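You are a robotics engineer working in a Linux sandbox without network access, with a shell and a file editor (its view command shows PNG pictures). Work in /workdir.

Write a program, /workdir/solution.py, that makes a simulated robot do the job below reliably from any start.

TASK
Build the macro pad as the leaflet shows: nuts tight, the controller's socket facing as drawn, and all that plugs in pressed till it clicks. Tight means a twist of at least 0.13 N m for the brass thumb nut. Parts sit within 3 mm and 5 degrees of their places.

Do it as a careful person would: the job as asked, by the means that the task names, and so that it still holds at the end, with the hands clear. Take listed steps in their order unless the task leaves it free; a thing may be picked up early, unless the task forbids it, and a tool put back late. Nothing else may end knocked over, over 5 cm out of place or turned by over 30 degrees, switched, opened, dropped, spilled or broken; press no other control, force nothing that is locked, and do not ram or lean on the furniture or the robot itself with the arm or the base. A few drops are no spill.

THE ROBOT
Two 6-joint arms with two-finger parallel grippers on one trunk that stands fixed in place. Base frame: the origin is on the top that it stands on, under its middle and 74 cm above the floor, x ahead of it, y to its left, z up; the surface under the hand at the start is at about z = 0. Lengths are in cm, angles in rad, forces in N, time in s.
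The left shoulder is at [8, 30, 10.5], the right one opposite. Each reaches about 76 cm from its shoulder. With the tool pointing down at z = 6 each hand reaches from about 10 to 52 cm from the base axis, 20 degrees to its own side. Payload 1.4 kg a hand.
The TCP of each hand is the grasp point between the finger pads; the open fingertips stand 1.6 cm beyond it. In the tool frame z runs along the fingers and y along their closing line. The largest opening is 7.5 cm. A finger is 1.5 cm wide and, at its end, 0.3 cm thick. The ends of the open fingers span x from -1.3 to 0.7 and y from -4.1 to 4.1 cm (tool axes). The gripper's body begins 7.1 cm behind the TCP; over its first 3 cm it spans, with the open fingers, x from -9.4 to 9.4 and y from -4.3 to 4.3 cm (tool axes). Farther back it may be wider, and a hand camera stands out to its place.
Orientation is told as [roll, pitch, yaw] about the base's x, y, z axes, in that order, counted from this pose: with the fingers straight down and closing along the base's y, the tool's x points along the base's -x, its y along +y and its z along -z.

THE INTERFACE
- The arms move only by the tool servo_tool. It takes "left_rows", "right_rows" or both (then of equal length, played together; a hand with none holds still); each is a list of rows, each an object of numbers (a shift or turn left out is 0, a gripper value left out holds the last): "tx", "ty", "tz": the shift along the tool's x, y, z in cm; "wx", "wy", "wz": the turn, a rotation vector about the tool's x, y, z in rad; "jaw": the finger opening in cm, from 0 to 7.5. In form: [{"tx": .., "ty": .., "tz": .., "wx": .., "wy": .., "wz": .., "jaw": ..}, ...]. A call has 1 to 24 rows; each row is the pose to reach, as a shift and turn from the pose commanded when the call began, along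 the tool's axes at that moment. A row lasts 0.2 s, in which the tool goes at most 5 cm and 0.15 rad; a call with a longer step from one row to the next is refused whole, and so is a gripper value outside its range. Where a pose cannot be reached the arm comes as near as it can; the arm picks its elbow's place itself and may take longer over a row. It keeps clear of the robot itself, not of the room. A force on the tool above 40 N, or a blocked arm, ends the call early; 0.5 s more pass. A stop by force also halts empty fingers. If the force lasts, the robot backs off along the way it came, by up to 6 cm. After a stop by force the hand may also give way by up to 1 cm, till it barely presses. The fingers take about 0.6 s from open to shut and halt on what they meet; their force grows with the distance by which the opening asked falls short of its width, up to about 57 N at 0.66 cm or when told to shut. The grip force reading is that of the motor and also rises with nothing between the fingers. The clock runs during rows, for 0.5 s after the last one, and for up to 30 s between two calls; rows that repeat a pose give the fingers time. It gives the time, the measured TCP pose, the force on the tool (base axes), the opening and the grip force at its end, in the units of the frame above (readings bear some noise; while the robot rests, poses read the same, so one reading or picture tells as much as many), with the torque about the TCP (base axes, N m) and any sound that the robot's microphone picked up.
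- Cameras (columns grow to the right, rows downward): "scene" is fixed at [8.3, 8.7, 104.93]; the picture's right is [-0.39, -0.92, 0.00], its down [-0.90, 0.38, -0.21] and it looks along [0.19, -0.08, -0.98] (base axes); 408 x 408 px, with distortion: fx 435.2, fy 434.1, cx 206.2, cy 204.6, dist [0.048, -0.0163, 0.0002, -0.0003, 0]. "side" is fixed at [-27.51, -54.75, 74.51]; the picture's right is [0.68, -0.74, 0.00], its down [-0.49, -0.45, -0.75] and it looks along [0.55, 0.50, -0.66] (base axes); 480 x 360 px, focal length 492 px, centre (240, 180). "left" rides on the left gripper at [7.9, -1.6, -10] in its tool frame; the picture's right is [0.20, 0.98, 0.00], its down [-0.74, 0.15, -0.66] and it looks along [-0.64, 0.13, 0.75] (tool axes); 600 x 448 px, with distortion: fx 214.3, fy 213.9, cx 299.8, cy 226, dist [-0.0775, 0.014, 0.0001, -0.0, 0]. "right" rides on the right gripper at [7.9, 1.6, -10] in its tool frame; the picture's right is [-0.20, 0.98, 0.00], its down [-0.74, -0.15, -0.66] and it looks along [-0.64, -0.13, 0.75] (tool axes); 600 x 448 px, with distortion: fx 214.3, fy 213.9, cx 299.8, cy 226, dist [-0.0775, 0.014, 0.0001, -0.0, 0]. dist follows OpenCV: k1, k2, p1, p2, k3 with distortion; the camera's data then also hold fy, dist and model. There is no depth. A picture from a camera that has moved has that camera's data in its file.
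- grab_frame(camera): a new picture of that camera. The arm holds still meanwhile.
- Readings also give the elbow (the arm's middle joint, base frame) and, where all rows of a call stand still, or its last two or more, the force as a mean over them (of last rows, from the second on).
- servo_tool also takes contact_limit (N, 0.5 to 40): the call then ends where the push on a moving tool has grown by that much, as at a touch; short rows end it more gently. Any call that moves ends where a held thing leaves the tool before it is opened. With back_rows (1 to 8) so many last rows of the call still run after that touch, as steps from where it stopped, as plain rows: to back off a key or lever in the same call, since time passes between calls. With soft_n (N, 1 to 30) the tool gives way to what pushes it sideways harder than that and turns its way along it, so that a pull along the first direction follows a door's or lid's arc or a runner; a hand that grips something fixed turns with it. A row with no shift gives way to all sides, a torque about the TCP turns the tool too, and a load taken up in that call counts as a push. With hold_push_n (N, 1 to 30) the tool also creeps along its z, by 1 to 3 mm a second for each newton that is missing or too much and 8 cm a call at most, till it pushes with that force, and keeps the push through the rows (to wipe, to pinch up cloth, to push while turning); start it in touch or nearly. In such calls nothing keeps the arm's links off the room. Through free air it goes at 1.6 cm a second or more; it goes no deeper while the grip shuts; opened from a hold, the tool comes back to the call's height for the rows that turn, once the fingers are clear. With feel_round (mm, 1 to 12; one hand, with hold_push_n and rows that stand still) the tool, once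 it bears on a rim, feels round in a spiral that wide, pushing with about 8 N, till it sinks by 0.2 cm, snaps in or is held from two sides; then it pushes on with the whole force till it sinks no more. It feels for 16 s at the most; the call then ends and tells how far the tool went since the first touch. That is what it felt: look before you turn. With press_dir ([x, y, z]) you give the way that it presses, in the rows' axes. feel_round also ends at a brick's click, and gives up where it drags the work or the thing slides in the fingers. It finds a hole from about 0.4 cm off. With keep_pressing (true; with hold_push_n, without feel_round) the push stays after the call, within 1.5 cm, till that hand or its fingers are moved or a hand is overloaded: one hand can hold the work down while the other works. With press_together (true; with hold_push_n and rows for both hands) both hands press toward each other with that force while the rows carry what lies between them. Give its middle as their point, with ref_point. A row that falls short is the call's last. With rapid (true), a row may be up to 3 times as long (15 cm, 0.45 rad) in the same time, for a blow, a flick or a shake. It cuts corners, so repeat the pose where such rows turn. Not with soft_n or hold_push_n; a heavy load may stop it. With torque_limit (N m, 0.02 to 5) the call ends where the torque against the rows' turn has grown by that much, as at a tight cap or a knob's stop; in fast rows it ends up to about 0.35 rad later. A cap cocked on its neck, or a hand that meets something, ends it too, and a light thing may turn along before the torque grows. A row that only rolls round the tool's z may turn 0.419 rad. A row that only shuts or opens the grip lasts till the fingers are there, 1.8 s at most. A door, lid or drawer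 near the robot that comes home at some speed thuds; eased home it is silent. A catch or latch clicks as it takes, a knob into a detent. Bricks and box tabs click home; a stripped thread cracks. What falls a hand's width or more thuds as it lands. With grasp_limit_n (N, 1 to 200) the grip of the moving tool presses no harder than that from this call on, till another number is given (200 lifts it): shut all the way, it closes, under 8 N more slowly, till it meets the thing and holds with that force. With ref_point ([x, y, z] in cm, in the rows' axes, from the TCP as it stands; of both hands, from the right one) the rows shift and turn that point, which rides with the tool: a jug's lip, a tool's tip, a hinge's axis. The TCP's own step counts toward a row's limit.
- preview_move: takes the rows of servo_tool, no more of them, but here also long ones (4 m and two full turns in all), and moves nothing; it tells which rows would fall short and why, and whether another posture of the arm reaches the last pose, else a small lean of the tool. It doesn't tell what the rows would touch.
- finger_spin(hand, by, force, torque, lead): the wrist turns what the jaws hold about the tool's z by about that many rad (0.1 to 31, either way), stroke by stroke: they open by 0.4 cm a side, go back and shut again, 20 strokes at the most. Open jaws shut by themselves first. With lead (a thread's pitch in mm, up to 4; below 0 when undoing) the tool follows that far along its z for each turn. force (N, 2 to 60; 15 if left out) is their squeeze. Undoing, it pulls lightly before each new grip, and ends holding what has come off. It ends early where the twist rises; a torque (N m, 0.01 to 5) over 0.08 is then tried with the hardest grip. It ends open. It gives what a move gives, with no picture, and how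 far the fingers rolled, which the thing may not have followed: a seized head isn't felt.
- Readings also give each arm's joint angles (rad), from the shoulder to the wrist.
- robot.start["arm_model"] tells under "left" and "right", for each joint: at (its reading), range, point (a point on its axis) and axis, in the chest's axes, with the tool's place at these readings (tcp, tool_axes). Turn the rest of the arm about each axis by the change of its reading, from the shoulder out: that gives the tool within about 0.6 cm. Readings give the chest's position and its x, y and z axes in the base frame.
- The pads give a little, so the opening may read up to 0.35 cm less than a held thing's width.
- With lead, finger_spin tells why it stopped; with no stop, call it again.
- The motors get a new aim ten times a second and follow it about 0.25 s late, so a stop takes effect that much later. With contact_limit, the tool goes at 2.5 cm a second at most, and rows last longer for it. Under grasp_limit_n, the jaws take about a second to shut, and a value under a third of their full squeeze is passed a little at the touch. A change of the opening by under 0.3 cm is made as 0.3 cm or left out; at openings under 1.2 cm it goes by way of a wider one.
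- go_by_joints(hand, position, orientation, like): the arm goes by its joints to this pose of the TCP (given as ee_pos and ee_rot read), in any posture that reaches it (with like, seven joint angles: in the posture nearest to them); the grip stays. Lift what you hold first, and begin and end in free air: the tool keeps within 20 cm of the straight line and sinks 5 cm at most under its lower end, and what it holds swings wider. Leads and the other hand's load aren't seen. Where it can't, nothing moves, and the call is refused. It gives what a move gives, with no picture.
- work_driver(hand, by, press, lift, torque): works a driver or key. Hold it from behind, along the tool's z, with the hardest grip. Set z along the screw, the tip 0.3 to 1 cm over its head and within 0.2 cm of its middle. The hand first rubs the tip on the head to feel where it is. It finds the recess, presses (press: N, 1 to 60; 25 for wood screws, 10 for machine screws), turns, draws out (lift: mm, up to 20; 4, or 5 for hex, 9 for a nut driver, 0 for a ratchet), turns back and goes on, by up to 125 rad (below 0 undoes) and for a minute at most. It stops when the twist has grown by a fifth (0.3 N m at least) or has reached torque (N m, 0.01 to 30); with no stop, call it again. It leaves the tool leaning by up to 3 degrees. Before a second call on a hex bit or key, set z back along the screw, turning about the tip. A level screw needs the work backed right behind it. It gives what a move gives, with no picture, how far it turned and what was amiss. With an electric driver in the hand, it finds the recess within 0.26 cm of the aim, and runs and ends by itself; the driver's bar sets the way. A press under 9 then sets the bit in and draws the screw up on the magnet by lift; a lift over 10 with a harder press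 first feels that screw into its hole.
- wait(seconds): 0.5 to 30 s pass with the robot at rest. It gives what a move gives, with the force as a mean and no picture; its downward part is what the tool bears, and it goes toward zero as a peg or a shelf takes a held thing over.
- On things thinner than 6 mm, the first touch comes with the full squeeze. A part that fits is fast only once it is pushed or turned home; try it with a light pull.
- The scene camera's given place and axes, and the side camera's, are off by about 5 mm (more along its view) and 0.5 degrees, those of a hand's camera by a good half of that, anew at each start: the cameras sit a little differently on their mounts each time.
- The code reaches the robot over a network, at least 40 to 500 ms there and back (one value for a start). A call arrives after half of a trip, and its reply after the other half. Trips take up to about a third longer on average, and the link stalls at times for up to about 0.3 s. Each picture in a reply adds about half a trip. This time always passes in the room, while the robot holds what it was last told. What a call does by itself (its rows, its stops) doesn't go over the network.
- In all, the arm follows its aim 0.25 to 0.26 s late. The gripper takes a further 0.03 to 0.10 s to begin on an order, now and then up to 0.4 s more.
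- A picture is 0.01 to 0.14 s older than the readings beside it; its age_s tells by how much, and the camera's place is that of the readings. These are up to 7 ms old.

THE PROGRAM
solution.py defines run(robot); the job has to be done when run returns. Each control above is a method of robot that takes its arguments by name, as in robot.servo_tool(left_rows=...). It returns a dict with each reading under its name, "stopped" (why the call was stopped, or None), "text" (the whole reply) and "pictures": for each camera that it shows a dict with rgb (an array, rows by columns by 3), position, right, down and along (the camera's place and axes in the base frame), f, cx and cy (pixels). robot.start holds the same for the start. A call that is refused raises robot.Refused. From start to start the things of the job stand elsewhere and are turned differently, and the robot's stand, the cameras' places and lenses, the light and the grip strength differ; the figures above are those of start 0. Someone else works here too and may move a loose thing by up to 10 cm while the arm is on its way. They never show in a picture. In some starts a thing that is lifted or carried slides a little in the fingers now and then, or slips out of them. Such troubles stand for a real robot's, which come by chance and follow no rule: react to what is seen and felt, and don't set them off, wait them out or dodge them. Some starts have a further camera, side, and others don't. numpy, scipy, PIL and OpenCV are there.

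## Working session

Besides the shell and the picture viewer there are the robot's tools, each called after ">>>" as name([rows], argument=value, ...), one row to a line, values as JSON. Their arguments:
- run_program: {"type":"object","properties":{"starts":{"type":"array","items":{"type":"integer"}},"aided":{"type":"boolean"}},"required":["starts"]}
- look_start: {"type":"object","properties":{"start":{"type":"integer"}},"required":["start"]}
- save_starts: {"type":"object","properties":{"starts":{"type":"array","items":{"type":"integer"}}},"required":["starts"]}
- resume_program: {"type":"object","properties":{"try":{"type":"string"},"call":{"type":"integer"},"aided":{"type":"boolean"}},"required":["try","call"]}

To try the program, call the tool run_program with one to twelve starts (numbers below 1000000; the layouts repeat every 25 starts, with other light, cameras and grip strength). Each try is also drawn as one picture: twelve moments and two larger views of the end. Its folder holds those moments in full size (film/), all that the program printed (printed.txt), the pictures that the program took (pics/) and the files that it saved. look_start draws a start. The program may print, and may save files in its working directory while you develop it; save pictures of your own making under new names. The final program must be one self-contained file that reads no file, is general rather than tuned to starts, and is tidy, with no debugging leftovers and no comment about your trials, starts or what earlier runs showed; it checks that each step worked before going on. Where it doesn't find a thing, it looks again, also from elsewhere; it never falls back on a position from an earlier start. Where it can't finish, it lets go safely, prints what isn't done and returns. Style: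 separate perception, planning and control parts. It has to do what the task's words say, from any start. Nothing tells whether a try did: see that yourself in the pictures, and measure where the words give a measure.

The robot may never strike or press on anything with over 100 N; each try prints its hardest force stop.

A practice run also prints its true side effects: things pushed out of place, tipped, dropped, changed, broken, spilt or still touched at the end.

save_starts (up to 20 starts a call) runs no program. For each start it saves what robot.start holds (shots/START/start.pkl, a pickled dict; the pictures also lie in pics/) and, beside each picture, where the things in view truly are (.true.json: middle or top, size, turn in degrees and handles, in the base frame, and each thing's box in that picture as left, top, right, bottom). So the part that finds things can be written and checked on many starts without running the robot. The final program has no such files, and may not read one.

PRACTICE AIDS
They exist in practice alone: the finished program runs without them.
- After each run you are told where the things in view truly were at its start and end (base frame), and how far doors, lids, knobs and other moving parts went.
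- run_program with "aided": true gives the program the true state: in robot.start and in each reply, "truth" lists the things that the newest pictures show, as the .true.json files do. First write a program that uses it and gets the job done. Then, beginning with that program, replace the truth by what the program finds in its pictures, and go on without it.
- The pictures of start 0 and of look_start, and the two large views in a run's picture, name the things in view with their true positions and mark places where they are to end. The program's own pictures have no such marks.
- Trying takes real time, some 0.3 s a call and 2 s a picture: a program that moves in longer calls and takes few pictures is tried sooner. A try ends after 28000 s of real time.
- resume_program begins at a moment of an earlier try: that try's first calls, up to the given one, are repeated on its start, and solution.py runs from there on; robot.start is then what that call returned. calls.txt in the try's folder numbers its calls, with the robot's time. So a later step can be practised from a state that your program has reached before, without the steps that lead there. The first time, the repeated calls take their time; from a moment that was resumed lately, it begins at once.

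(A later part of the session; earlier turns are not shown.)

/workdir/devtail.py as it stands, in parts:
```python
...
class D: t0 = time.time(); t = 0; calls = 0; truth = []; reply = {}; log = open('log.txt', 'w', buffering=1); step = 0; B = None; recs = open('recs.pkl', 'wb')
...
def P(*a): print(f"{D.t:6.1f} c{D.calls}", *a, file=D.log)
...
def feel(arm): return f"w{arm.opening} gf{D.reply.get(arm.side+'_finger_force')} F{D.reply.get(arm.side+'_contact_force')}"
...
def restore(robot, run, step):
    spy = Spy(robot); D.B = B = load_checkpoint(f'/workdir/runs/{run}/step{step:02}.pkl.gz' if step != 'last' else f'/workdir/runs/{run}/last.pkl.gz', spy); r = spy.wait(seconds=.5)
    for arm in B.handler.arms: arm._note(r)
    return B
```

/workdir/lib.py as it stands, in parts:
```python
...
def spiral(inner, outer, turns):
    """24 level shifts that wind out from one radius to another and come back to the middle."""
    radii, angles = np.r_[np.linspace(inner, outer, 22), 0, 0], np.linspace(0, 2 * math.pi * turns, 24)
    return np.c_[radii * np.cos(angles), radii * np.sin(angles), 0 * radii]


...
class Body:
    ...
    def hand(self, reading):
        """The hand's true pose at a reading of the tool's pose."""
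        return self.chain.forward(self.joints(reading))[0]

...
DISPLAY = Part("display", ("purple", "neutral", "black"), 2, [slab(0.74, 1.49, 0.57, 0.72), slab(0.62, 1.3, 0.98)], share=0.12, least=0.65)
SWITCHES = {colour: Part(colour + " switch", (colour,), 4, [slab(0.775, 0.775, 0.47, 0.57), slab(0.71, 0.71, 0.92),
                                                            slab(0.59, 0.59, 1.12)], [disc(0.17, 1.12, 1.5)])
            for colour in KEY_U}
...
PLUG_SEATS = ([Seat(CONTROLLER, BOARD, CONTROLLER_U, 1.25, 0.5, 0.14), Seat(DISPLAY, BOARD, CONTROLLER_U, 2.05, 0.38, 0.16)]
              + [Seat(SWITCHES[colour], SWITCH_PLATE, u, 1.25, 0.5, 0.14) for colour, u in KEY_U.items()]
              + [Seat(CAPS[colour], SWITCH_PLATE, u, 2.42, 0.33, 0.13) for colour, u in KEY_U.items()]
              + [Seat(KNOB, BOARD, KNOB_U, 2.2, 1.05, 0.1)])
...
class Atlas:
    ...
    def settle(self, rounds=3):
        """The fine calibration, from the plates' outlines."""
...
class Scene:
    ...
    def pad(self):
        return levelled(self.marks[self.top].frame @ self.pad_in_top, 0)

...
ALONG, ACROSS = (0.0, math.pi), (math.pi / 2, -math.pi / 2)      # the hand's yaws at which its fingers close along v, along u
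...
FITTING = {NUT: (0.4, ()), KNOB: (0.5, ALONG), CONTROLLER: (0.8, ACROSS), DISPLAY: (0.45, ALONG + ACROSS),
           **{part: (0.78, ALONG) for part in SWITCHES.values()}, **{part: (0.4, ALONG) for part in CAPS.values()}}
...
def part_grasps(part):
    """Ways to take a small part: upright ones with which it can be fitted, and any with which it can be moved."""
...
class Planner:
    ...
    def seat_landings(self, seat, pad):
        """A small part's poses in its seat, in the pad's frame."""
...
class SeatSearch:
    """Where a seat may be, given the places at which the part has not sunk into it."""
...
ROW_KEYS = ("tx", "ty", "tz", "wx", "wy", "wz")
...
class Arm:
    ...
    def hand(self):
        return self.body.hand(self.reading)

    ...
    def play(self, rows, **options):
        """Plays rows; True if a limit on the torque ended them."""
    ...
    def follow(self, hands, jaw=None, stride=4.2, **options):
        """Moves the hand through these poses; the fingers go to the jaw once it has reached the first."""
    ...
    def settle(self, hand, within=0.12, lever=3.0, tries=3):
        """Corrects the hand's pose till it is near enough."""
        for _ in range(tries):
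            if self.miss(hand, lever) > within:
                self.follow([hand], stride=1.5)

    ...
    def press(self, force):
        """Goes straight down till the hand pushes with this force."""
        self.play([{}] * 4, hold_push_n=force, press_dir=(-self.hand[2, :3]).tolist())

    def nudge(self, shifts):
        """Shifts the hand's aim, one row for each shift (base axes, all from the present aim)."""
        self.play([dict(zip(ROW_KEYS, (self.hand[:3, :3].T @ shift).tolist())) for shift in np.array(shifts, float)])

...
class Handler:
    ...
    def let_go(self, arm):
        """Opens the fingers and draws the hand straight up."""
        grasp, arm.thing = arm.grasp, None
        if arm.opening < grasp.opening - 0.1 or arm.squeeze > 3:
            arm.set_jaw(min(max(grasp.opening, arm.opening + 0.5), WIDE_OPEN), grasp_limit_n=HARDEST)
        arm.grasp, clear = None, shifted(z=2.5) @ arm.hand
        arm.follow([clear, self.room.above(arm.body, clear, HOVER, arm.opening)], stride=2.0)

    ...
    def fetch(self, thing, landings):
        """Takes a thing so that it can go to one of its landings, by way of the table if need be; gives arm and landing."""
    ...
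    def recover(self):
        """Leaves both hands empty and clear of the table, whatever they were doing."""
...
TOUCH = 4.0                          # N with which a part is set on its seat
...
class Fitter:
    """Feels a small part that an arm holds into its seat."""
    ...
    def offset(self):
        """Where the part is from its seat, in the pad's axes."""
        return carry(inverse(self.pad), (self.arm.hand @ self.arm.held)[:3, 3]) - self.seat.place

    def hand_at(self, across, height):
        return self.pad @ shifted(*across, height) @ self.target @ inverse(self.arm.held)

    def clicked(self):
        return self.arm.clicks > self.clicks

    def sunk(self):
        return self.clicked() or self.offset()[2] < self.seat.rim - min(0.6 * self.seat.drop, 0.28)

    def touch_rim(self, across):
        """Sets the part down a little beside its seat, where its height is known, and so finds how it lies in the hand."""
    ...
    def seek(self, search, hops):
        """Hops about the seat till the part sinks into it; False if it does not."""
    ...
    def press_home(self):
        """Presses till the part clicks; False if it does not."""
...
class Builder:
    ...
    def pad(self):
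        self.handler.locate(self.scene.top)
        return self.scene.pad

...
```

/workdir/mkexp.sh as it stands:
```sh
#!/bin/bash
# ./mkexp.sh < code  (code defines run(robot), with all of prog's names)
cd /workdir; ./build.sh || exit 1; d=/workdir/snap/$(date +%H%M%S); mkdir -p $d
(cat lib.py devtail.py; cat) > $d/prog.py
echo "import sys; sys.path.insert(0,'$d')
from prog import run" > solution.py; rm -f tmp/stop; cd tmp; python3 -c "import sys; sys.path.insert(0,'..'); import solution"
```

```bash
cd /workdir && tail -n +151 devtail.py; for s in 19 8 12; do echo == $s; grep -E "=====|rim|seek|home|taken" runs/035_start$s/log.txt | sed -n '/===== 12/,$p' | cut -c1-330 | head -60; done
```

```text
            if D.step == OPT['last_step']: break
        else: P('DONE'); print('done')
        B.attempt(B.withdraw, ())
    except Enough: P('ENOUGH'); checkpoint('last')
    except Exception: P('EXCEPTION', traceback.format_exc()); print('exception'); checkpoint('last')
    P(f"end real {time.time() - D.t0:.0f} s")
def restore(robot, run, step):
    spy = Spy(robot); D.B = B = load_checkpoint(f'/workdir/runs/{run}/step{step:02}.pkl.gz' if step != 'last' else f'/workdir/runs/{run}/last.pkl.gz', spy); r = spy.wait(seconds=.5)
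    for arm in B.handler.arms: arm._note(r)
    return B
== 19
 295.4 c198 ===== 12 plug in the controller (real 409 s, cpu 24)
 308.9 c206   taken w3.38 gf57.9 F[-0.4, 0.2, -0.7] held [-0.03  0.    0.01  0.09  1.09 -0.62] true-bel [0.05 0.01 0.01] dy-0 tilt0
 338.8 c234   taken w0.86 gf58.1 F[-0.5, -1.9, -1.7] held [-0.03  0.22 -0.09  0.03 -0.12 -0.01] true-bel [ 0.12  0.05 -0.04] dy0 tilt1
 346.2 c241   rim [-0.01  0.48  0.5 ] held moved [-0.05  0.04  0.09] w0.86 gf58.6 F[0.1, -0.4, 4.7] true-bel [-0.05 -0.08  0.07] dy-1 tilt1 yaw 90
 348.4 c242   seek True 1 [-0.03  0.02  0.15]
 352.6 c245   home True [0.   0.04 0.01] w0.86 gf58.5 F[1.1, 0.4, 6.2] true-bel [-0.01 -0.07  0.06] dy-1 tilt0
 355.4 c247 ===== 13 plug in the display (real 499 s, cpu 25)
 365.0 c258   taken w2.88 gf57.8 F[-1.0, 0.8, -0.9] held [ 0.02 -0.    0.11 -0.34  1.07  1.85] true-bel [0.11 0.03 0.08] dy-1 tilt3
 372.8 c265   rim [-0.14  0.43  0.38] held moved [ 0.07 -0.   -0.02] w2.88 gf57.9 F[0.4, 1.3, 6.8] true-bel [-0.    0.02  0.08] dy-3 tilt3 yaw 176
 375.0 c266   seek True 1 [ 0.01 -0.03  0.21]
 380.6 c270   home False [ 0.03 -0.01  0.12] w2.88 gf58.0 F[-1.5, -0.6, 8.2] true-bel [ 0.04 -0.    0.14] dy-2 tilt4
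 387.4 c278   rim [-0.13 -0.48  0.38] held moved [-0.  0.  0.] w2.88 gf57.8 F[0.8, 0.2, 5.9] true-bel [-0.02  0.04  0.06] dy-2 tilt4 yaw 177
 391.6 c280   seek True 2 [-0.12  0.05  0.36] [ 0.07 -0.03  0.18]
 397.2 c284   home False [ 0.07 -0.06  0.12] w2.88 gf58.5 F[-1.4, 0.4, 8.1] true-bel [-0.03  0.05  0.12] dy-2 tilt4
 403.6 c292   rim [0.03 0.36 0.38] held moved [ 0.04  0.   -0.02] w2.88 gf57.7 F[-0.8, -0.1, 6.2] true-bel [0.07 0.06 0.08] dy-3 tilt4 yaw 177
 407.8 c294   seek True 2 [-0.09  0.09  0.4 ] [ 0.08 -0.05  0.19]
 413.3 c298   home False [0.13 0.01 0.12] w2.88 gf58.1 F[-1.2, -0.1, 6.5] true-bel [-0.07  0.07  0.14] dy-2 tilt4
 433.4 c316   taken w1.36 gf58.4 F[-0.1, 1.1, 0.3] held [ 0.04  0.01  0.07 -1.13  0.37 -1.79] true-bel [-0.06  0.07  0.04] dy2 tilt5
 441.9 c322   rim [0.14 0.49 0.38] held moved [ 0.02 -0.13  0.02] w1.36 gf58.4 F[0.8, -0.1, 6.4] true-bel [-0.06  0.26  0.12] dy2 tilt5 yaw 92
 470.0 c336   seek False 14 [0.02 0.14 0.37] [-0.07 -0.01  0.39] [ 0.03 -0.15  0.38] [-0.01 -0.09  0.39] [0.01 0.05 0.39] [0.05 0.   0.37] [-0.1   0.1   0.36] [-0.11 -0.05  0.36] [ 0.15 -0.06  0.37] [0.14 0.06 0.37] [-0.11  0.03  0.37] [-0.16 -0.25  0.39] [-0.33  0.03  0.39] [-0.16  0.3   0.39]
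 474.8 c342   rim [-0.12 -0.29  0.38] held moved [ 0.03  0.13 -0.  ] w1.36 gf58.2 F[0.8, 0.5, 3.2] true-bel [-0.    0.05  0.1 ] dy2 tilt4 yaw 92
 487.0 c348   seek True 6 [-0.1  -0.02  0.37] [-0.01  0.04  0.36] [ 0.09 -0.09  0.35] [0.05 0.13 0.35] [0.   0.14 0.4 ] [ 0.1  -0.07  0.18]
 491.2 c351   home True [ 0.1  -0.11 -0.03] w1.36 gf58.4 F[-0.1, -1.3, 5.3] true-bel [0.02 0.07 0.21] dy2 tilt4
 493.6 c353 ===== 14 plug in the red switch (real 879 s, cpu 28)
 504.7 c366   taken w1.34 gf58.2 F[-0.4, -0.9, 0.2] held [-0.06 -0.01  0.03 -0.1  -0.    0.72] true-bel [0.07 0.1  0.03] dy-1 tilt1
 511.3 c372   rim [-0.13  0.29  0.5 ] held moved [-0.05  0.04  0.03] w1.34 gf57.8 F[-0.4, 0.4, 4.4] true-bel [ 0.07 -0.07  0.07] dy-1 tilt1 yaw 179
 521.5 c377   seek True 5 [-0.09 -0.05  0.34] [ 0.08 -0.04  0.48] [0.   0.04 0.34] [-0.06  0.14  0.49] [ 0.   -0.02  0.15]
 524.3 c379   home True [0. 0. 0.] w1.34 gf58.2 F[-1.2, -1.3, 4.1] true-bel [-0.04 -0.04  0.07] dy-1 tilt1
 526.9 c381 ===== 15 plug in the yellow switch (real 950 s, cpu 28)
 537.3 c393   taken w1.45 gf58.0 F[0.7, 1.2, -1.2] held [ 0.07 -0.    0.14 -0.16  0.13  1.08] true-bel [0.14 0.06 0.1 ] dy-1 tilt1
 542.7 c399   rim [-0.1   0.19  0.5 ] held moved [ 0.01 -0.   -0.  ] w1.45 gf58.5 F[-0.2, -0.1, 4.7] true-bel [ 0.02 -0.11  0.09] dy-2 tilt1 yaw 179
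 555.1 c405   seek True 6 [-0.03 -0.04  0.41] [-0.07  0.12  0.51] [ 0.04 -0.02  0.36] [0.06 0.04 0.43] [ 0.08 -0.07  0.5 ] [-0.04 -0.09  0.17]
 557.9 c407   home True [-0.05 -0.06  0.02] w1.45 gf57.5 F[-0.4, 0.6, 4.8] true-bel [-0.03 -0.06  0.07] dy-2 tilt1
 560.5 c409 ===== 16 plug in the green switch (real 1079 s, cpu 29)
 571.9 c421   taken w1.34 gf57.6 F[-0.1, 0.4, -0.7] held [ 0.   -0.    0.   -0.11 -0.24  0.69] true-bel [ 0.03  0.08 -0.04] dy-0 tilt0
 578.5 c427   rim [-0.12  0.44  0.5 ] held moved [-0.02 -0.01  0.06] w1.34 gf57.5 F[-0.1, 0.6, 4.6] true-bel [-0.02  0.07  0.09] dy-3 tilt0 yaw 177
 606.9 c441   seek False 14 [0.06 0.05 0.48] [-0.01 -0.13  0.37] [-0.13  0.02  0.49] [ 0.01 -0.07  0.37] [-0.07  0.01  0.49] [ 0.04 -0.06  0.36] [-0.07 -0.16  0.38] [ 0.16 -0.07  0.45] [-0.04  0.17  0.49] [-0.11 -0.17  0.38] [ 0.1  -0.24  0.49] [-0.2   0.02  0.49] [0.13 0.07 0.49] [-0.14 -0.06  0.49]
 612.6 c448   rim [-0.25 -0.45  0.5 ] held moved [-0.04  0.   -0.  ] w1.34 gf58.0 F[-0.8, -0.5, 6.0] true-bel [0.01 0.03 0.1 ] dy-3 tilt1 yaw 177
 640.8 c462   seek False 14 [-0.06 -0.02  0.48] [ 0.03 -0.07  0.35] [ 0.09 -0.01  0.39] [-0.02 -0.11  0.35] [-0.12  0.13  0.48] [-0.02  0.05  0.48] [-0.13  0.02  0.49] [-0.02 -0.09  0.35] [-0.21 -0.19  0.48] [ 0.13 -0.37  0.47] [ 0.08 -0.15  0.46] [0.02 0.07 0.48] [0.23 0.05 0.47] [ 0.02 -0.12  0.46]
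 647.4 c470   rim [-0.16  0.55  0.5 ] held moved [ 0.01  0.   -0.01] w1.34 gf58.1 F[0.6, 0.6, 5.4] true-bel [0.   0.04 0.09] dy-1 tilt0 yaw 179
 655.9 c474   seek True 4 [ 0.05 -0.13  0.46] [-0.15  0.13  0.49] [-0.02  0.06  0.48] [-0.11 -0.08  0.12]
 658.6 c476   home True [-0.09 -0.05  0.03] w1.34 gf58.5 F[0.7, 0.5, 3.4] true-bel [0.   0.01 0.06] dy-1 tilt0
 660.8 c478 ===== 17 plug in the blue switch (real 1342 s, cpu 31)
 669.8 c487   taken w1.34 gf57.9 F[-0.2, -1.1, -1.1] held [-0.04 -0.02 -0.04 -0.03 -0.1   0.22] true-bel [0.14 0.16 0.  ] dy-0 tilt0
 678.1 c493   rim [-0.14  0.3   0.5 ] held moved [-0.02 -0.01  0.02] w1.34 gf58.0 F[-0.1, -0.4, 6.8] true-bel [0.04 0.02 0.1 ] dy-1 tilt0 yaw -0
 682.3 c495   seek True 2 [-0.05  0.06  0.51] [-0.02 -0.13  0.14]
 685.1 c497   home True [-0.03 -0.1   0.02] w1.34 gf57.9 F[-1.4, -0.5, 3.1] true-bel [0.05 0.03 0.08] dy-1 tilt0
 687.3 c499 ===== 18 plug in the red keycap (real 1412 s, cpu 32)
 701.0 c512   taken w1.68 gf57.6 F[-2.1, -0.8, -0.4] held [-0.   -0.06  0.08  0.11 -0.14 -0.73] true-bel [-0.01  0.12 -0.01] dy1 tilt1
 707.4 c518   rim [-0.03  0.27  0.33] held moved [-0.   -0.    0.01] w1.68 gf57.9 F[0.6, 0.9, 5.0] true-bel [-0.12 -0.03  0.11] dy1 tilt1 yaw -179
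 709.7 c519   seek True 1 [-0.05 -0.    0.15]
 712.4 c521   home True [-0.08 -0.02  0.03] w1.68 gf57.7 F[-0.8, 1.2, 4.1] true-bel [-0.03 -0.08  0.11] dy1 tilt1
 715.0 c523 ===== 19 plug in the yellow keycap (real 1476 s, cpu 32)
 736.1 c540   taken w1.68 gf57.3 F[0.1, -0.4, -0.7] held [-0.13  0.01  0.11  0.25 -0.02 -1.49] true-bel [ 0.08 -0.02  0.01] dy1 tilt2
 763.6 c561   taken w1.68 gf58.0 F[-1.4, -3.9, -0.9] held [-0.02  0.12  0.1   0.06 -0.03  0.21] true-bel [-0.04  0.14  0.1 ] dy-0 tilt1
 770.0 c567   rim [-0.    0.3   0.33] held moved [-0.01 -0.02 -0.04] w1.68 gf58.2 F[-0.1, 0.4, 5.5] true-bel [-0.01 -0.09  0.1 ] dy-0 tilt0 yaw 180
 772.2 c568   seek True 1 [-0.08 -0.05  0.16]
 775.0 c570   home True [-0.12 -0.06  0.03] w1.68 gf58.7 F[-0.5, 0.3, 3.6] true-bel [ 0.05 -0.1   0.1 ] dy-0 tilt1
 777.0 c572 ===== 20 plug in the green keycap (real 1604 s, cpu 35)
 787.7 c582   taken w1.68 gf58.0 F[0.5, 0.5, -0.1] held [-0.01  0.02  0.08 -0.07  0.01  0.12] true ?
== 8
 462.2 c284 ===== 12 plug in the controller (real 1090 s, cpu 29)
 484.3 c302   taken w0.86 gf55.6 F[-0.6, -0.3, -0.7] held [-0.02  0.04 -0.1   0.34  0.03  0.46] true-bel [-0.01  0.04 -0.06] dy-1 tilt0
 493.8 c308   rim [0.07 0.43 0.5 ] held moved [-0.06  0.01  0.11] w0.86 gf55.0 F[0.1, 0.6, 4.3] true-bel [0.21 0.03 0.08] dy1 tilt1 yaw -90
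 518.4 c320   seek True 12 [0.   0.2  0.51] [-0.04 -0.02  0.49] [ 0.12 -0.    0.51] [-0.1   0.03  0.52] [-0.02 -0.07  0.48] [-0.04  0.03  0.49] [ 0.1  -0.06  0.49] [0.11 0.12 0.49] [-0.07 -0.03  0.5 ] [-0.06 -0.06  0.51] [ 0.11 -0.24  0.49] [-0.02 -0.24  0.25]
 522.8 c323   home True [ 0.04 -0.14 -0.04] w0.86 gf55.3 F[-2.0, -0.5, 6.3] true-bel [0.27 0.01 0.12] dy1 tilt0
 525.3 c325 ===== 13 plug in the display (real 1235 s, cpu 29)
 536.4 c335   taken w1.39 gf55.1 F[0.4, 0.2, -1.2] held [-0.03  0.07 -0.01  1.15 -0.04  0.17] true-bel [-0.01 -0.08  0.19] dy0 tilt4
 544.7 c342   rim [-0.08  0.38  0.38] held moved [ 0.12  0.04 -0.09] w1.39 gf55.7 F[1.0, -0.8, 4.9] true-bel [-0.03  0.03  0.11] dy-1 tilt2 yaw 90
 573.3 c356   seek False 14 [ 0.07 -0.    0.34] [ 0.01 -0.24  0.36] [-0.11 -0.09  0.33] [-0.04 -0.17  0.35] [ 0.13 -0.23  0.36] [ 0.17 -0.18  0.38] [ 0.02 -0.14  0.34] [-0.1  -0.    0.39] [-0.29 -0.09  0.38] [-0.13 -0.18  0.36] [ 0.12 -0.17  0.34] [ 0.   -0.09  0.34] [-0.13  0.08  0.39] [-0.12 -0.16  0.36]
 578.4 c362   rim [-0.02 -0.46  0.38] held moved [0.04 0.   0.01] w1.39 gf54.8 F[0.9, -0.5, 3.9] true-bel [ 0.01 -0.03  0.13] dy-2 tilt1 yaw 90
 607.1 c376   seek False 14 [-0.04 -0.18  0.38] [-0.05 -0.14  0.39] [ 0.04 -0.07  0.38] [ 0.18 -0.2   0.39] [-0.11  0.04  0.4 ] [ 0.16 -0.29  0.41] [-0.17 -0.12  0.39] [ 0.05 -0.07  0.38] [-0.04 -0.14  0.38] [-0.04 -0.17  0.38] [ 0.06 -0.06  0.41] [-0.08 -0.21  0.39] [ 0.01 -0.08  0.4 ] [0.09 0.   0.37]
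 612.1 c382   rim [-0.21  0.32  0.38] held moved [-0.02  0.11 -0.01] w1.39 gf55.7 F[0.9, 0.0, 6.2] true-bel [-0.08  0.    0.13] dy-1 tilt1 yaw 89
 620.5 c386   seek True 4 [ 0.06 -0.06  0.41] [ 0.06 -0.2   0.42] [-0.07 -0.13  0.38] [-0.13  0.02  0.19]
 624.7 c389   home True [-0.18 -0.08  0.03] w1.39 gf54.9 F[-0.7, -1.0, 5.8] true-bel [ 0.03 -0.13  0.18] dy0 tilt0
 627.0 c391 ===== 14 plug in the red switch (real 1552 s, cpu 31)
 642.3 c402   taken w1.45 gf55.2 F[-0.3, 0.9, -0.8] held [ 0.02 -0.    0.15 -0.1  -0.13  0.71] true-bel [-0.04 -0.1   0.1 ] dy-1 tilt3
 652.6 c410   rim [0.17 0.33 0.5 ] held moved [ 0.02 -0.   -0.03] w1.45 gf55.3 F[0.2, -0.5, 3.1] true-bel [0.07 0.12 0.12] dy-1 tilt3 yaw -1
 667.1 c417   seek True 7 [-0.21 -0.02  0.47] [0.17 0.08 0.47] [0.15 0.08 0.49] [-0.01  0.01  0.49] [-0.03 -0.11  0.46] [ 0.05 -0.    0.42] [-0.04  0.1   0.18]
 672.9 c421   home False [-0.03  0.09 -0.04] w1.45 gf55.5 F[-1.0, 1.9, 9.0] true-bel [-0.02 -0.02  0.26] dy-1 tilt2
 679.0 c428   rim [-0.03 -0.43  0.5 ] held moved [ 0.11 -0.01 -0.06] w1.45 gf54.9 F[2.1, -3.1, 3.2] true-bel [0.1  0.02 0.12] dy-2 tilt3 yaw -1
 707.7 c442   seek False 14 [ 0.09 -0.08  0.53] [0.03 0.03 0.53] [-0.09 -0.06  0.51] [-0.04  0.1   0.53] [0.1  0.15 0.53] [-0.13 -0.1   0.47] [0.07 0.04 0.55] [-0.14 -0.05  0.49] [ 0.   -0.12  0.52] [-0.14 -0.02  0.48] [0.23 0.1  0.54] [-0.14  0.    0.47] [0.04 0.18 0.56] [0.14 0.05 0.53]
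 714.5 c450   rim [0.08 0.38 0.5 ] held moved [-0.1   0.01  0.06] w1.45 gf54.9 F[0.5, -1.1, 4.6] true-bel [0.01 0.11 0.16] dy-1 tilt3 yaw -1
 729.0 c457   seek True 7 [-0.12  0.1   0.51] [0.14 0.09 0.51] [ 0.02 -0.05  0.51] [-0.05 -0.1   0.49] [ 0.06 -0.04  0.39] [ 0.03 -0.    0.38] [0.02 0.01 0.18]
 734.7 c461   home False [0.06 0.05 0.02] w1.45 gf54.9 F[-0.2, -0.5, 10.1] true-bel [-0.06  0.01  0.24] dy-1 tilt2
 753.0 c480   taken w1.34 gf54.6 F[-0.3, 3.0, -1.4] held [ 0.08  0.    0.02  0.13 -0.03 -0.78] true-bel [0.12 0.07 0.08] dy1 tilt1
 760.4 c488   rim [-0.06  0.35  0.5 ] held moved [-0.03  0.01  0.05] w1.34 gf55.6 F[0.0, -0.7, 2.9] true-bel [0.04 0.18 0.13] dy1 tilt1 yaw 1
 789.3 c502   seek False 14 [-0.08  0.11  0.49] [-0.1  -0.    0.52] [0.14 0.01 0.48] [ 0.03 -0.06  0.49] [0.05 0.16 0.45] [-0.18 -0.22  0.49] [ 0.09 -0.14  0.46] [ 0.   -0.04  0.5 ] [-0.01 -0.07  0.5 ] [0.13 0.1  0.49] [-0.25 -0.17  0.51] [-0.16 -0.03  0.48] [-0.06 -0.09  0.49] [0.02 0.04 0.5 ]
 796.3 c510   rim [-0.07 -0.45  0.5 ] held moved [ 0.1  0.  -0. ] w1.34 gf55.2 F[1.5, -2.5, 3.1] true-bel [0.06 0.04 0.13] dy1 tilt1 yaw 1
 807.1 c515   seek True 5 [ 0.15 -0.25  0.5 ] [0.05 0.16 0.53] [-0.04  0.1   0.39] [-0.02  0.06  0.37] [0.02 0.01 0.27]
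 811.4 c518   home True [ 0.04 -0.   -0.06] w1.34 gf55.0 F[-0.6, 0.0, 6.5] true-bel [0.04 0.01 0.2 ] dy1 tilt1
 814.0 c520 ===== 15 plug in the yellow switch (real 2077 s, cpu 34)
 831.9 c534   taken w1.45 gf54.7 F[0.0, 0.6, -0.9] held [-0.09  0.    0.05  0.    0.    0.  ] true-bel [-0.06 -0.13  0.14] dy-0 tilt2
 841.1 c542   rim [0.02 0.33 0.5 ] held moved [ 0.03 -0.02 -0.07] w1.43 gf55.0 F[-0.2, 0.1, 6.2] true-bel [-0.01 -0.07  0.1 ] dy0 tilt1 yaw -180
 851.5 c547   seek True 5 [0.06 0.06 0.51] [-0.05  0.04  0.51] [ 0.03 -0.16  0.5 ] [ 0.08 -0.14  0.51] [-0.09 -0.07  0.18]
 854.4 c549   home True [-0.13 -0.05  0.01] w1.43 gf54.7 F[-0.2, -0.2, 3.4] true-bel [ 0.05 -0.08  0.09] dy0 tilt1
 856.8 c551 ===== 16 plug in the green switch (real 2196 s, cpu 35)
 873.1 c564   taken w1.34 gf55.1 F[0.3, -0.1, -1.6] held [ 0.07  0.    0.01  0.08 -0.05 -0.49] true-bel [ 0.15 -0.07  0.02] dy0 tilt1
 899.5 c584   taken w1.34 gf54.8 F[0.5, 1.0, 0.3] held [-0.07  0.07 -0.15 -0.14  0.02  0.34] true-bel [ 0.14 -0.05  0.09] dy-1 tilt1
 909.6 c592   rim [-0.37  0.34  0.5 ] held moved [-0.03  0.03 -0.07] w1.34 gf55.0 F[-0.4, 1.2, 5.5] true-bel [-0.05 -0.09  0.08] dy1 tilt1 yaw 180
 912.0 c593   seek True 1 [0.03 0.03 0.12]
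 914.8 c595   home True [-0.07 -0.11  0.04] w1.34 gf55.3 F[1.1, 0.5, 3.1] true-bel [ 0.04 -0.06  0.04] dy0 tilt2
 916.9 c597 ===== 17 plug in the blue switch (real 2275 s, cpu 36)
 931.0 c608   taken w1.45 gf55.2 F[-0.3, 0.4, -0.2] held [ 0.   -0.08  0.17  0.    0.    0.  ] true-bel [ 0.15  0.18 -0.03] dy1 tilt1
 942.4 c616   rim [-0.04  0.25  0.5 ] held moved [-0.03 -0.01  0.04] w1.45 gf55.2 F[0.4, 0.0, 4.8] true-bel [-0.01 -0.26  0.09] dy-0 tilt0 yaw 180
 948.9 c619   seek True 3 [-0.06  0.02  0.43] [ 0.06 -0.05  0.48] [ 0.01 -0.03  0.13]
 951.7 c621   home True [-0.02  0.    0.01] w1.45 gf55.1 F[0.0, 0.8, 4.9] true-bel [ 0.05 -0.16  0.08] dy0 tilt0
 953.9 c623 ===== 18 plug in the red keycap (real 2349 s, cpu 37)
 970.9 c637   taken w1.68 gf54.6 F[0.7, -0.2, -0.9] held [0.03 0.02 0.07 0.02 0.11 0.12] true-bel [-0.08 -0.14  0.07] dy-1 tilt0
 981.1 c645   rim [0.26 0.5  0.33] held moved [-0.02  0.01  0.04] w1.68 gf54.6 F[1.1, -0.4, 4.3] true-bel [0.15 0.24 0.15] dy-1 tilt1 yaw -1
 987.6 c648   seek True 3 [-0.17  0.01  0.33] [ 0.16 -0.01  0.21] [ 0.02 -0.03  0.15]
 990.5 c650   home True [ 0.03 -0.09 -0.  ] w1.68 gf54.9 F[0.5, 0.7, 4.1] true-bel [0.09 0.21 0.18] dy-1 tilt2
 992.8 c652 ===== 19 plug in the yellow keycap (real 2438 s, cpu 38)
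1007.8 c664   taken w1.68 gf55.0 F[0.6, 0.2, -0.1] held [-0.04 -0.14  0.14 -0.04  0.03 -0.01] true-bel [ 0.1  -0.15  0.03] dy-0 tilt0
1020.0 c673   rim [0.07 0.33 0.33] held moved [-0.05  0.01  0.05] w1.68 gf54.8 F[0.1, -2.9, 4.8] true-bel [0.02 0.21 0.12] dy-1 tilt0 yaw -1
1022.4 c674   seek True 1 [0.08 0.08 0.14]
1025.2 c676   home True [ 0.08  0.09 -0.02] w1.68 gf55.1 F[0.3, 0.2, 3.6] true-bel [0.05 0.18 0.17] dy-1 tilt1
1027.5 c678 ===== 20 plug in the green keycap (real 2514 s, cpu 39)
1044.6 c691   taken w1.66 gf55.0 F[0.2, 0.0, -0.1] held [ 0.08 -0.02 -0.02 -0.04  0.04  0.14] true ?
1053.4 c699   rim [-0.2   0.34  0.33] held moved [ 0.02  0.01 -0.02] w1.66 gf55.1 F[-0.2, 0.8, 4.5] true ? yaw 180
1055.8 c700   seek True 1 [-0.09 -0.02  0.15]
== 12
 374.8 c237 ===== 12 plug in the controller (real 736 s, cpu 28)
 473.9 c296   taken w0.89 gf56.2 F[-0.4, 0.2, 0.0] held [-0.01 -0.07  0.    0.22 -0.09  0.24] true-bel [-0.06  0.09 -0.03] dy-0 tilt0
 482.4 c304   rim [0.01 0.54 0.5 ] held moved [-0.11 -0.02  0.14] w0.89 gf56.0 F[-0.2, -0.1, 3.4] true-bel [-0.1   0.03  0.07] dy-0 tilt0 yaw 90
 484.8 c305   seek True 1 [ 0.02 -0.01  0.14]
 489.0 c308   home True [ 0.06 -0.   -0.01] w0.89 gf56.7 F[-0.1, -0.5, 4.1] true-bel [-0.16  0.04  0.08] dy-0 tilt0
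 491.2 c310 ===== 13 plug in the display (real 904 s, cpu 32)
 504.3 c322   taken w2.85 gf55.8 F[0.1, -0.4, -0.1] held [-0.11  0.    0.1   0.    0.    0.  ] true-bel [-0.28  0.43  0.18] dy-2 tilt11
 510.6 c328   rim [-0.04  0.44  0.38] held moved [ 0.    0.   -0.01] w2.81 gf55.8 F[0.3, 0.5, 5.7] true-bel [-0.03  0.42  0.19] dy-1 tilt11 yaw -180
 539.1 c342   seek False 14 [0.13 0.   0.4 ] [-0.05  0.1   0.4 ] [-0.09  0.05  0.4 ] [ 0.07 -0.12  0.4 ] [-0.   -0.03  0.39] [-0.14 -0.1   0.39] [-0.04  0.07  0.4 ] [0.11 0.   0.39] [0.07 0.11 0.4 ] [ 0.12 -0.04  0.4 ] [ 0.   -0.05  0.39] [ 0.02 -0.26  0.39] [-0.32  0.01  0.39] [0.17 0.02 0.4 ]
 545.7 c350   rim [-0.04 -0.33  0.38] held moved [-0.02 -0.    0.03] w2.81 gf56.3 F[1.0, 1.5, 6.2] true-bel [0.02 0.36 0.19] dy-1 tilt11 yaw 180
 574.2 c364   seek False 14 [-0.08 -0.01  0.37] [ 0.16 -0.05  0.36] [0.09 0.02 0.38] [0.05 0.01 0.38] [ 0.02 -0.02  0.36] [-0.05  0.06  0.38] [-0.03 -0.11  0.38] [-0.    0.18  0.37] [ 0.08 -0.08  0.37] [0.1  0.11 0.37] [-0.18  0.07  0.36] [-0.06 -0.18  0.4 ] [-0.18 -0.08  0.38] [ 0.13 -0.26  0.37]
 580.0 c371   rim [0.04 0.39 0.38] held moved [ 0.02  0.   -0.02] w2.81 gf56.1 F[0.5, -0.7, 4.2] true-bel [-0.07  0.51  0.16] dy-1 tilt12 yaw -180
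 586.3 c374   seek True 3 [0.09 0.1  0.37] [-0.03  0.03  0.37] [ 0.23 -0.14  0.17]
 592.0 c378   home False [ 0.3  -0.04 -0.  ] w2.81 gf55.6 F[-1.2, -0.4, 7.2] true-bel [-0.1   0.44  0.14] dy-1 tilt11
 609.2 c395   taken w2.89 gf55.6 F[-0.1, 0.1, -0.9] held [ 0.18  0.   -0.01  0.32  1.38 -1.62] true-bel [-0.06  0.08  0.09] dy2 tilt5
 614.7 c401   rim [0.01 0.35 0.38] held moved [ 0.08  0.01 -0.05] w2.89 gf56.2 F[-0.4, -1.3, 4.7] true-bel [0.03 0.03 0.08] dy3 tilt4 yaw -178
 617.0 c402   seek True 1 [ 0.02 -0.04  0.16]
 621.3 c405   home True [ 0.02 -0.    0.01] w2.89 gf56.3 F[-0.3, 0.4, 4.2] true-bel [-0.02  0.01  0.15] dy3 tilt4
 623.9 c407 ===== 14 plug in the red switch (real 1276 s, cpu 34)
 636.6 c420   taken w1.33 gf56.2 F[-0.5, -0.4, -0.2] held [0.07 0.   0.1  0.   0.   0.  ] true-bel [-0.07  0.02  0.05] dy0 tilt1
 643.5 c426   rim [0.   0.47 0.5 ] held moved [-0.02 -0.    0.04] w1.33 gf56.1 F[0.2, 0.4, 4.6] true-bel [-0.04 -0.02  0.1 ] dy0 tilt1 yaw -180
 672.1 c440   seek False 14 [0.07 0.09 0.48] [-0.06 -0.02  0.5 ] [ 0.06 -0.14  0.49] [ 0.06 -0.12  0.49] [-0.09  0.05  0.48] [-0.05  0.1   0.48] [ 0.12 -0.06  0.47] [ 0.04 -0.18  0.48] [-0.16 -0.04  0.49] [0.02 0.09 0.51] [0.14 0.05 0.49] [-0.03 -0.09  0.49] [-0.19  0.18  0.47] [-0.08  0.19  0.48]
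 678.0 c447   rim [-0.2  -0.26  0.5 ] held moved [ 0.  0. -0.] w1.33 gf56.1 F[-0.2, 0.9, 5.4] true-bel [-0.02 -0.01  0.1 ] dy-0 tilt1 yaw -180
 706.7 c461   seek False 14 [-0.1  -0.09  0.29] [0.03 0.04 0.49] [ 0.11 -0.05  0.51] [-0.11  0.16  0.48] [-0.02  0.    0.49] [ 0.12 -0.    0.51] [ 0.03 -0.1   0.49] [-0.09  0.2   0.48] [-0.11  0.09  0.49] [0.13 0.04 0.53] [-0.    0.2   0.48] [-0.18  0.08  0.47] [ 0.07 -0.21  0.48] [0.22 0.05 0.51]
 713.5 c469   rim [-0.09  0.49  0.5 ] held moved [-0.03 -0.   -0.  ] w1.33 gf56.1 F[-0.6, -0.3, 6.4] true-bel [-0.07 -0.07  0.1 ] dy-0 tilt1 yaw -180
 720.0 c472   seek True 3 [ 0.04 -0.01  0.5 ] [-0.12 -0.1   0.35] [-0.05 -0.04  0.12]
 722.8 c474   home True [-0.12 -0.1   0.06] w1.33 gf55.8 F[0.0, 0.4, 2.5] true-bel [-0.09 -0.04  0.05] dy-0 tilt1
 725.0 c476 ===== 15 plug in the yellow switch (real 1617 s, cpu 36)
 746.3 c491   taken w1.41 gf55.4 F[-0.3, 0.3, -1.3] held [-0.    0.23  0.06  0.02  0.24 -1.49] true-bel [0.23 0.03 0.23] dy1 tilt7
 759.8 c499   rim [-0.05  0.32  0.5 ] held moved [ 0.07  0.01 -0.11] w1.41 gf56.2 F[0.6, 1.2, 5.6] true-bel [-0.03 -0.21  0.2 ] dy2 tilt7 yaw -178
 776.3 c507   seek True 8 [ 0.11 -0.06  0.5 ] [-0.07 -0.03  0.4 ] [-0.07 -0.06  0.29] [-0.2   0.11  0.5 ] [-0.01  0.02  0.41] [0.05 0.08 0.45] [-0.05 -0.01  0.37] [-0.07 -0.09  0.26]
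 782.0 c511   home False [-0.05 -0.02 -0.01] w1.41 gf55.8 F[-1.6, 1.2, 7.3] true-bel [-0.07 -0.03  0.2 ] dy2 tilt6
 788.8 c519   rim [-0.03 -0.49  0.5 ] held moved [ 0.05  0.01 -0.1 ] w1.41 gf56.0 F[0.1, 0.9, 5.6] true-bel [-0.06 -0.06  0.1 ] dy3 tilt7 yaw -177
 817.3 c533   seek False 14 [-0.12 -0.09  0.35] [-0.    0.    0.55] [ 0.06 -0.    0.59] [-0.04  0.14  0.58] [ 0.07 -0.08  0.59] [-0.11  0.08  0.6 ] [ 0.04 -0.17  0.6 ] [-0.11 -0.12  0.48] [0.09 0.04 0.61] [-0.19  0.12  0.58] [-0.21  0.03  0.58] [ 0.2  -0.06  0.59] [0.09 0.16 0.61] [ 0.05 -0.17  0.59]
 824.1 c541   rim [-0.05  0.47  0.5 ] held moved [-0.06 -0.01  0.09] w1.41 gf56.1 F[-0.8, 0.4, 4.4] true-bel [-0.   -0.12  0.17] dy2 tilt6 yaw -177
 852.7 c555   seek False 14 [-0.02  0.05  0.47] [ 0.02 -0.12  0.46] [-0.09 -0.04  0.41] [ 0.01 -0.07  0.49] [-0.02  0.06  0.47] [0.07 0.01 0.47] [-0.1   0.01  0.45] [-0.16 -0.09  0.3 ] [ 0.15 -0.13  0.5 ] [-0.09  0.12  0.51] [-0.02 -0.24  0.5 ] [-0.    0.05  0.46] [0.12 0.08 0.5 ] [-0.12  0.16  0.49]
 872.7 c573   taken w1.37 gf56.0 F[0.1, -0.4, -1.6] held [-0.01  0.    0.14  0.    0.    0.  ] true-bel [ 0.02 -0.04 -0.01] dy-0 tilt2
 882.0 c581   rim [-0.3   0.41  0.5 ] held moved [-0.05 -0.01  0.06] w1.37 gf56.5 F[-0.1, 0.2, 5.1] true-bel [-0.03 -0.16  0.11] dy-1 tilt2 yaw 180
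 886.3 c583   seek True 2 [-0.01 -0.04  0.37] [-0.01 -0.03  0.2 ]
 889.1 c585   home True [-0.04 -0.01  0.02] w1.33 gf56.1 F[-0.4, -0.5, 3.3] true-bel [-0.1  -0.04  0.09] dy-1 tilt2
 891.8 c587 ===== 16 plug in the green switch (real 2021 s, cpu 39)
 912.9 c602   taken w1.44 gf55.9 F[-1.8, 1.3, -1.0] held [-0.1  -0.    0.04 -0.08  0.09 -0.88] true-bel [0.06 0.01 0.09] dy-0 tilt1
 941.3 c623   taken w1.33 gf56.2 F[0.7, -0.1, -0.3] held [0.13 0.   0.08 0.   0.   0.  ] true-bel [-0.03  0.01  0.01] dy1 tilt0
 949.8 c629   rim [-0.25  0.29  0.5 ] held moved [ 0.14 -0.06  0.07] w1.33 gf56.4 F[0.2, -0.7, 5.9] true-bel [0.06 0.04 0.11] dy1 tilt0 yaw -0
 964.3 c636   seek True 7 [-0.12  0.    0.53] [ 0.03 -0.11  0.29] [-0.1  -0.01  0.51] [0.02 0.14 0.49] [0.05 0.1  0.48] [0.13 0.03 0.51] [-0.09 -0.17  0.24]
 967.2 c638   home True [-0.15 -0.15  0.04] w1.33 gf55.8 F[0.4, -0.3, 2.7] true-bel [ 0.02 -0.08  0.07] dy1 tilt0
 969.2 c640 ===== 17 plug in the blue switch (real 2155 s, cpu 41)
 981.2 c650   taken w1.44 gf56.3 F[-0.7, 0.0, -1.3] held [0.03 0.   0.16 0.   0.   0.  ] true-bel [ 0.01 -0.03  0.19] dy0 tilt4
 989.6 c656   rim [-0.15  0.24  0.5 ] held moved [ 0.07  0.01 -0.11] w1.44 gf56.1 F[-0.4, -0.3, 6.0] true-bel [-0.09 -0.05  0.1 ] dy0 tilt3 yaw 0
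 992.0 c657   seek True 1 [-0.02 -0.08  0.16]
 996.2 c660   home True [-0.08 -0.12  0.07] w1.44 gf56.1 F[-0.5, -1.0, 2.6] true-bel [-0.02 -0.09  0.12] dy-0 tilt4
 998.4 c662 ===== 18 plug in the red keycap (real 2234 s, cpu 41)
1010.7 c674   taken w1.66 gf56.1 F[0.2, -0.3, -0.3] held [ 0.05 -0.01  0.01  0.07 -0.02 -0.59] true-bel [-0.11  0.1   0.02] dy0 tilt1
1019.9 c682   rim [-0.16  0.42  0.33] held moved [ 0.05  0.03 -0.03] w1.66 gf55.7 F[0.6, -0.5, 5.1] true-bel [-0.05 -0.06  0.1 ] dy-1 tilt1 yaw 179
1022.3 c683   seek True 1 [0.06 0.03 0.14]
1025.1 c685   home True [0.02 0.01 0.04] w1.66 gf55.5 F[-0.6, 0.7, 5.1] true-bel [-0.12 -0.01  0.08] dy-1 tilt0
1027.7 c687 ===== 19 plug in the yellow keycap (real 2283 s, cpu 42)
1049.0 c702   taken w1.66 gf56.5 F[-2.4, 0.8, -0.9] held [-0.15  0.    0.18  0.46 -0.49  1.26] true-bel [0.01 0.2  0.1 ] dy-1 tilt1
1077.7 c721   taken w1.63 gf56.1 F[0.1, -0.8, -1.0] held [-0.    0.16 -0.09 -0.    0.06 -0.37] true-bel [0.05 0.05 0.06] dy-1 tilt1
1086.3 c729   rim [-0.03  0.46  0.33] held moved [ 0.01  0.   -0.01] w1.63 gf56.4 F[1.0, 0.9, 7.7] true-bel [-0.06 -0.08  0.11] dy-0 tilt1 yaw -180
```

```bash
cd /workdir && cat > tmp/exp1.py <<'E'
def trial(F, name, off, act):
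    arm, seat = F.arm, F.seat
    arm.follow([F.hand_at(F.offset()[:2], seat.rim + 0.6)], stride=0.7)
    arm.settle(F.hand_at(off, seat.rim + 0.5), 0.06, tries=2)
    arm.press(TOUCH)
    o0 = F.offset(); t = D.t; r = time.time(); outs = []
    if o0[2] > seat.rim - 0.15:
        for a in act:
            a(); outs.append(F.offset())
            if F.sunk(): break
    P('TRIAL', name, o0, '->', *outs, 'SUNK' if F.sunk() else 'no', 'CLICK' * F.clicked(), f'{D.t - t:.1f}s {time.time() - r:.1f}r', feel(arm))
def run(robot):
  try:
    B = restore(robot, '035_start19', 13); H = B.handler
    FITTING[DISPLAY] = (0.27, ACROSS)
    for p in SWITCHES.values(): FITTING[p] = (0.88, ALONG)
    part_grasps.cache_clear()
    rng = np.random.default_rng(1)
    for seat in PLUG_SEATS[1:5]:
        arm, target = H.fetch(seat.part, B.planner.seat_landings(seat, B.pad()))
        F = Fitter(H, arm, seat, target); F.touch_rim(np.array([0, .35]))
        def sp(a, b, n): return lambda: arm.nudge(spiral(a, b, n))
        def hp(a, b, n, f): return lambda: arm.play([dict(zip(ROW_KEYS, (arm.hand[:3, :3].T @ s).tolist())) for s in spiral(a, b, n)], hold_push_n=f)
        def fr(w, f): return lambda: arm.play([{}] * 4, hold_push_n=f, feel_round=w, press_dir=(-arm.hand[2, :3]).tolist())
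        plans = [('spiral', [sp(.15, .45, 3), sp(.15, .45, -3), sp(.3, .6, 3)]), ('hold', [hp(.15, .45, 3, 2), hp(.15, .45, -3, 2), hp(.3, .6, 3, 2)])] * 3 + [('feel', [fr(4, 3), fr(4, 3)])] * 3
        for name, act in plans:
            a = rng.uniform(0, 6.28)
            trial(F, name, 0.2 * np.array([math.cos(a), math.sin(a)]), act)
            if F.clicked(): break
        if not F.sunk(): F.seek(SeatSearch(np.zeros(2)), 14)
        if F.sunk() and F.press_home(): H.let_go(arm)
        else: H.recover()
  except BaseException: P('EXCEPTION', traceback.format_exc())
  P('end real', time.time() - D.t0)
E
./mkexp.sh < tmp/exp1.py
```

```text
(no output)
```

>>> resume_program(try="035_start19", call=247, aided=true)

```text
start 19: the program ran to its end; ended at 1290 s after 326 calls; force stops 0; side effects: none; picture: runs/037_start19/film.png
truly, at the start (base frame, cm): macro pad base middle [24.2, -18.0, 1.6], turned -90.0 degrees; cork sheet middle [39.6, -18.0, 1.3], turned -90.0 degrees; green circuit board middle [19.5, -41.9, 1.9], turned 61.0 degrees; white spacer middle [42.2, -41.1, 0.8], turned -91.0 degrees; macro pad switch plate middle [25.3, 5.1, 1.4], turned -86.0 degrees; orange top frame middle [39.6, 5.5, 1.4], turned -90.0 degrees; brass thumb nut middle [31.3, -38.7, 0.7], turned 38.0 degrees; brass thumb nut middle [34.1, -15.5, 0.7], turned 23.0 degrees; blue controller board middle [12.8, -18.2, 0.6], turned 4.0 degrees; small display middle [32.4, -20.3, 0.5], turned 2.0 degrees; red key switch middle [18.7, -14.8, 0.8], turned -71.0 degrees; yellow key switch middle [30.9, -25.2, 0.8], turned 94.0 degrees; green key switch middle [12.5, -7.7, 0.8], turned -149.0 degrees; blue key switch middle [36.0, -30.7, 0.8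], turned -146.0 degrees; red keycap middle [33.9, -6.9, 0.6], turned -62.0 degrees; yellow keycap middle [44.7, 11.5, 0.6], turned 159.0 degrees
truly, at the end (base frame, cm): macro pad base middle [24.2, -18.0, 1.6], turned -90.0 degrees; cork sheet middle [24.2, -18.0, 1.0], turned -90.0 degrees; green circuit board middle [24.3, -18.0, 2.1], turned -90.0 degrees; white spacer middle [24.2, -18.1, 1.3], turned -90.0 degrees; macro pad switch plate middle [24.2, -18.1, 1.6], turned -90.0 degrees; orange top frame middle [24.2, -18.1, 1.9], turned -90.0 degrees; brass thumb nut middle [31.3, -38.7, 0.7], turned 38.0 degrees; brass thumb nut middle [34.1, -15.5, 0.7], turned 23.0 degrees; blue controller board middle [24.3, -12.2, 1.8], turned -91.0 degrees; small display middle [18.0, -4.7, 0.5], turned -117.0 degrees; red key switch middle [24.2, -14.8, 2.0], turned -2.0 degrees; yellow key switch middle [24.2, -16.7, 2.0], turned 88.0 degrees; green key switch middle [24.2, -18.6, 2.0], turned -92.0 degrees; blue key switch middle [36.0, -30.7, 0.8], turned -146.0 degrees; red keycap middle [33.9, -6.9, 0.6], turned -62.0 degrees; yellow keycap middle [44.7, 11.5, 0.6], turned 159.0 degrees
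```

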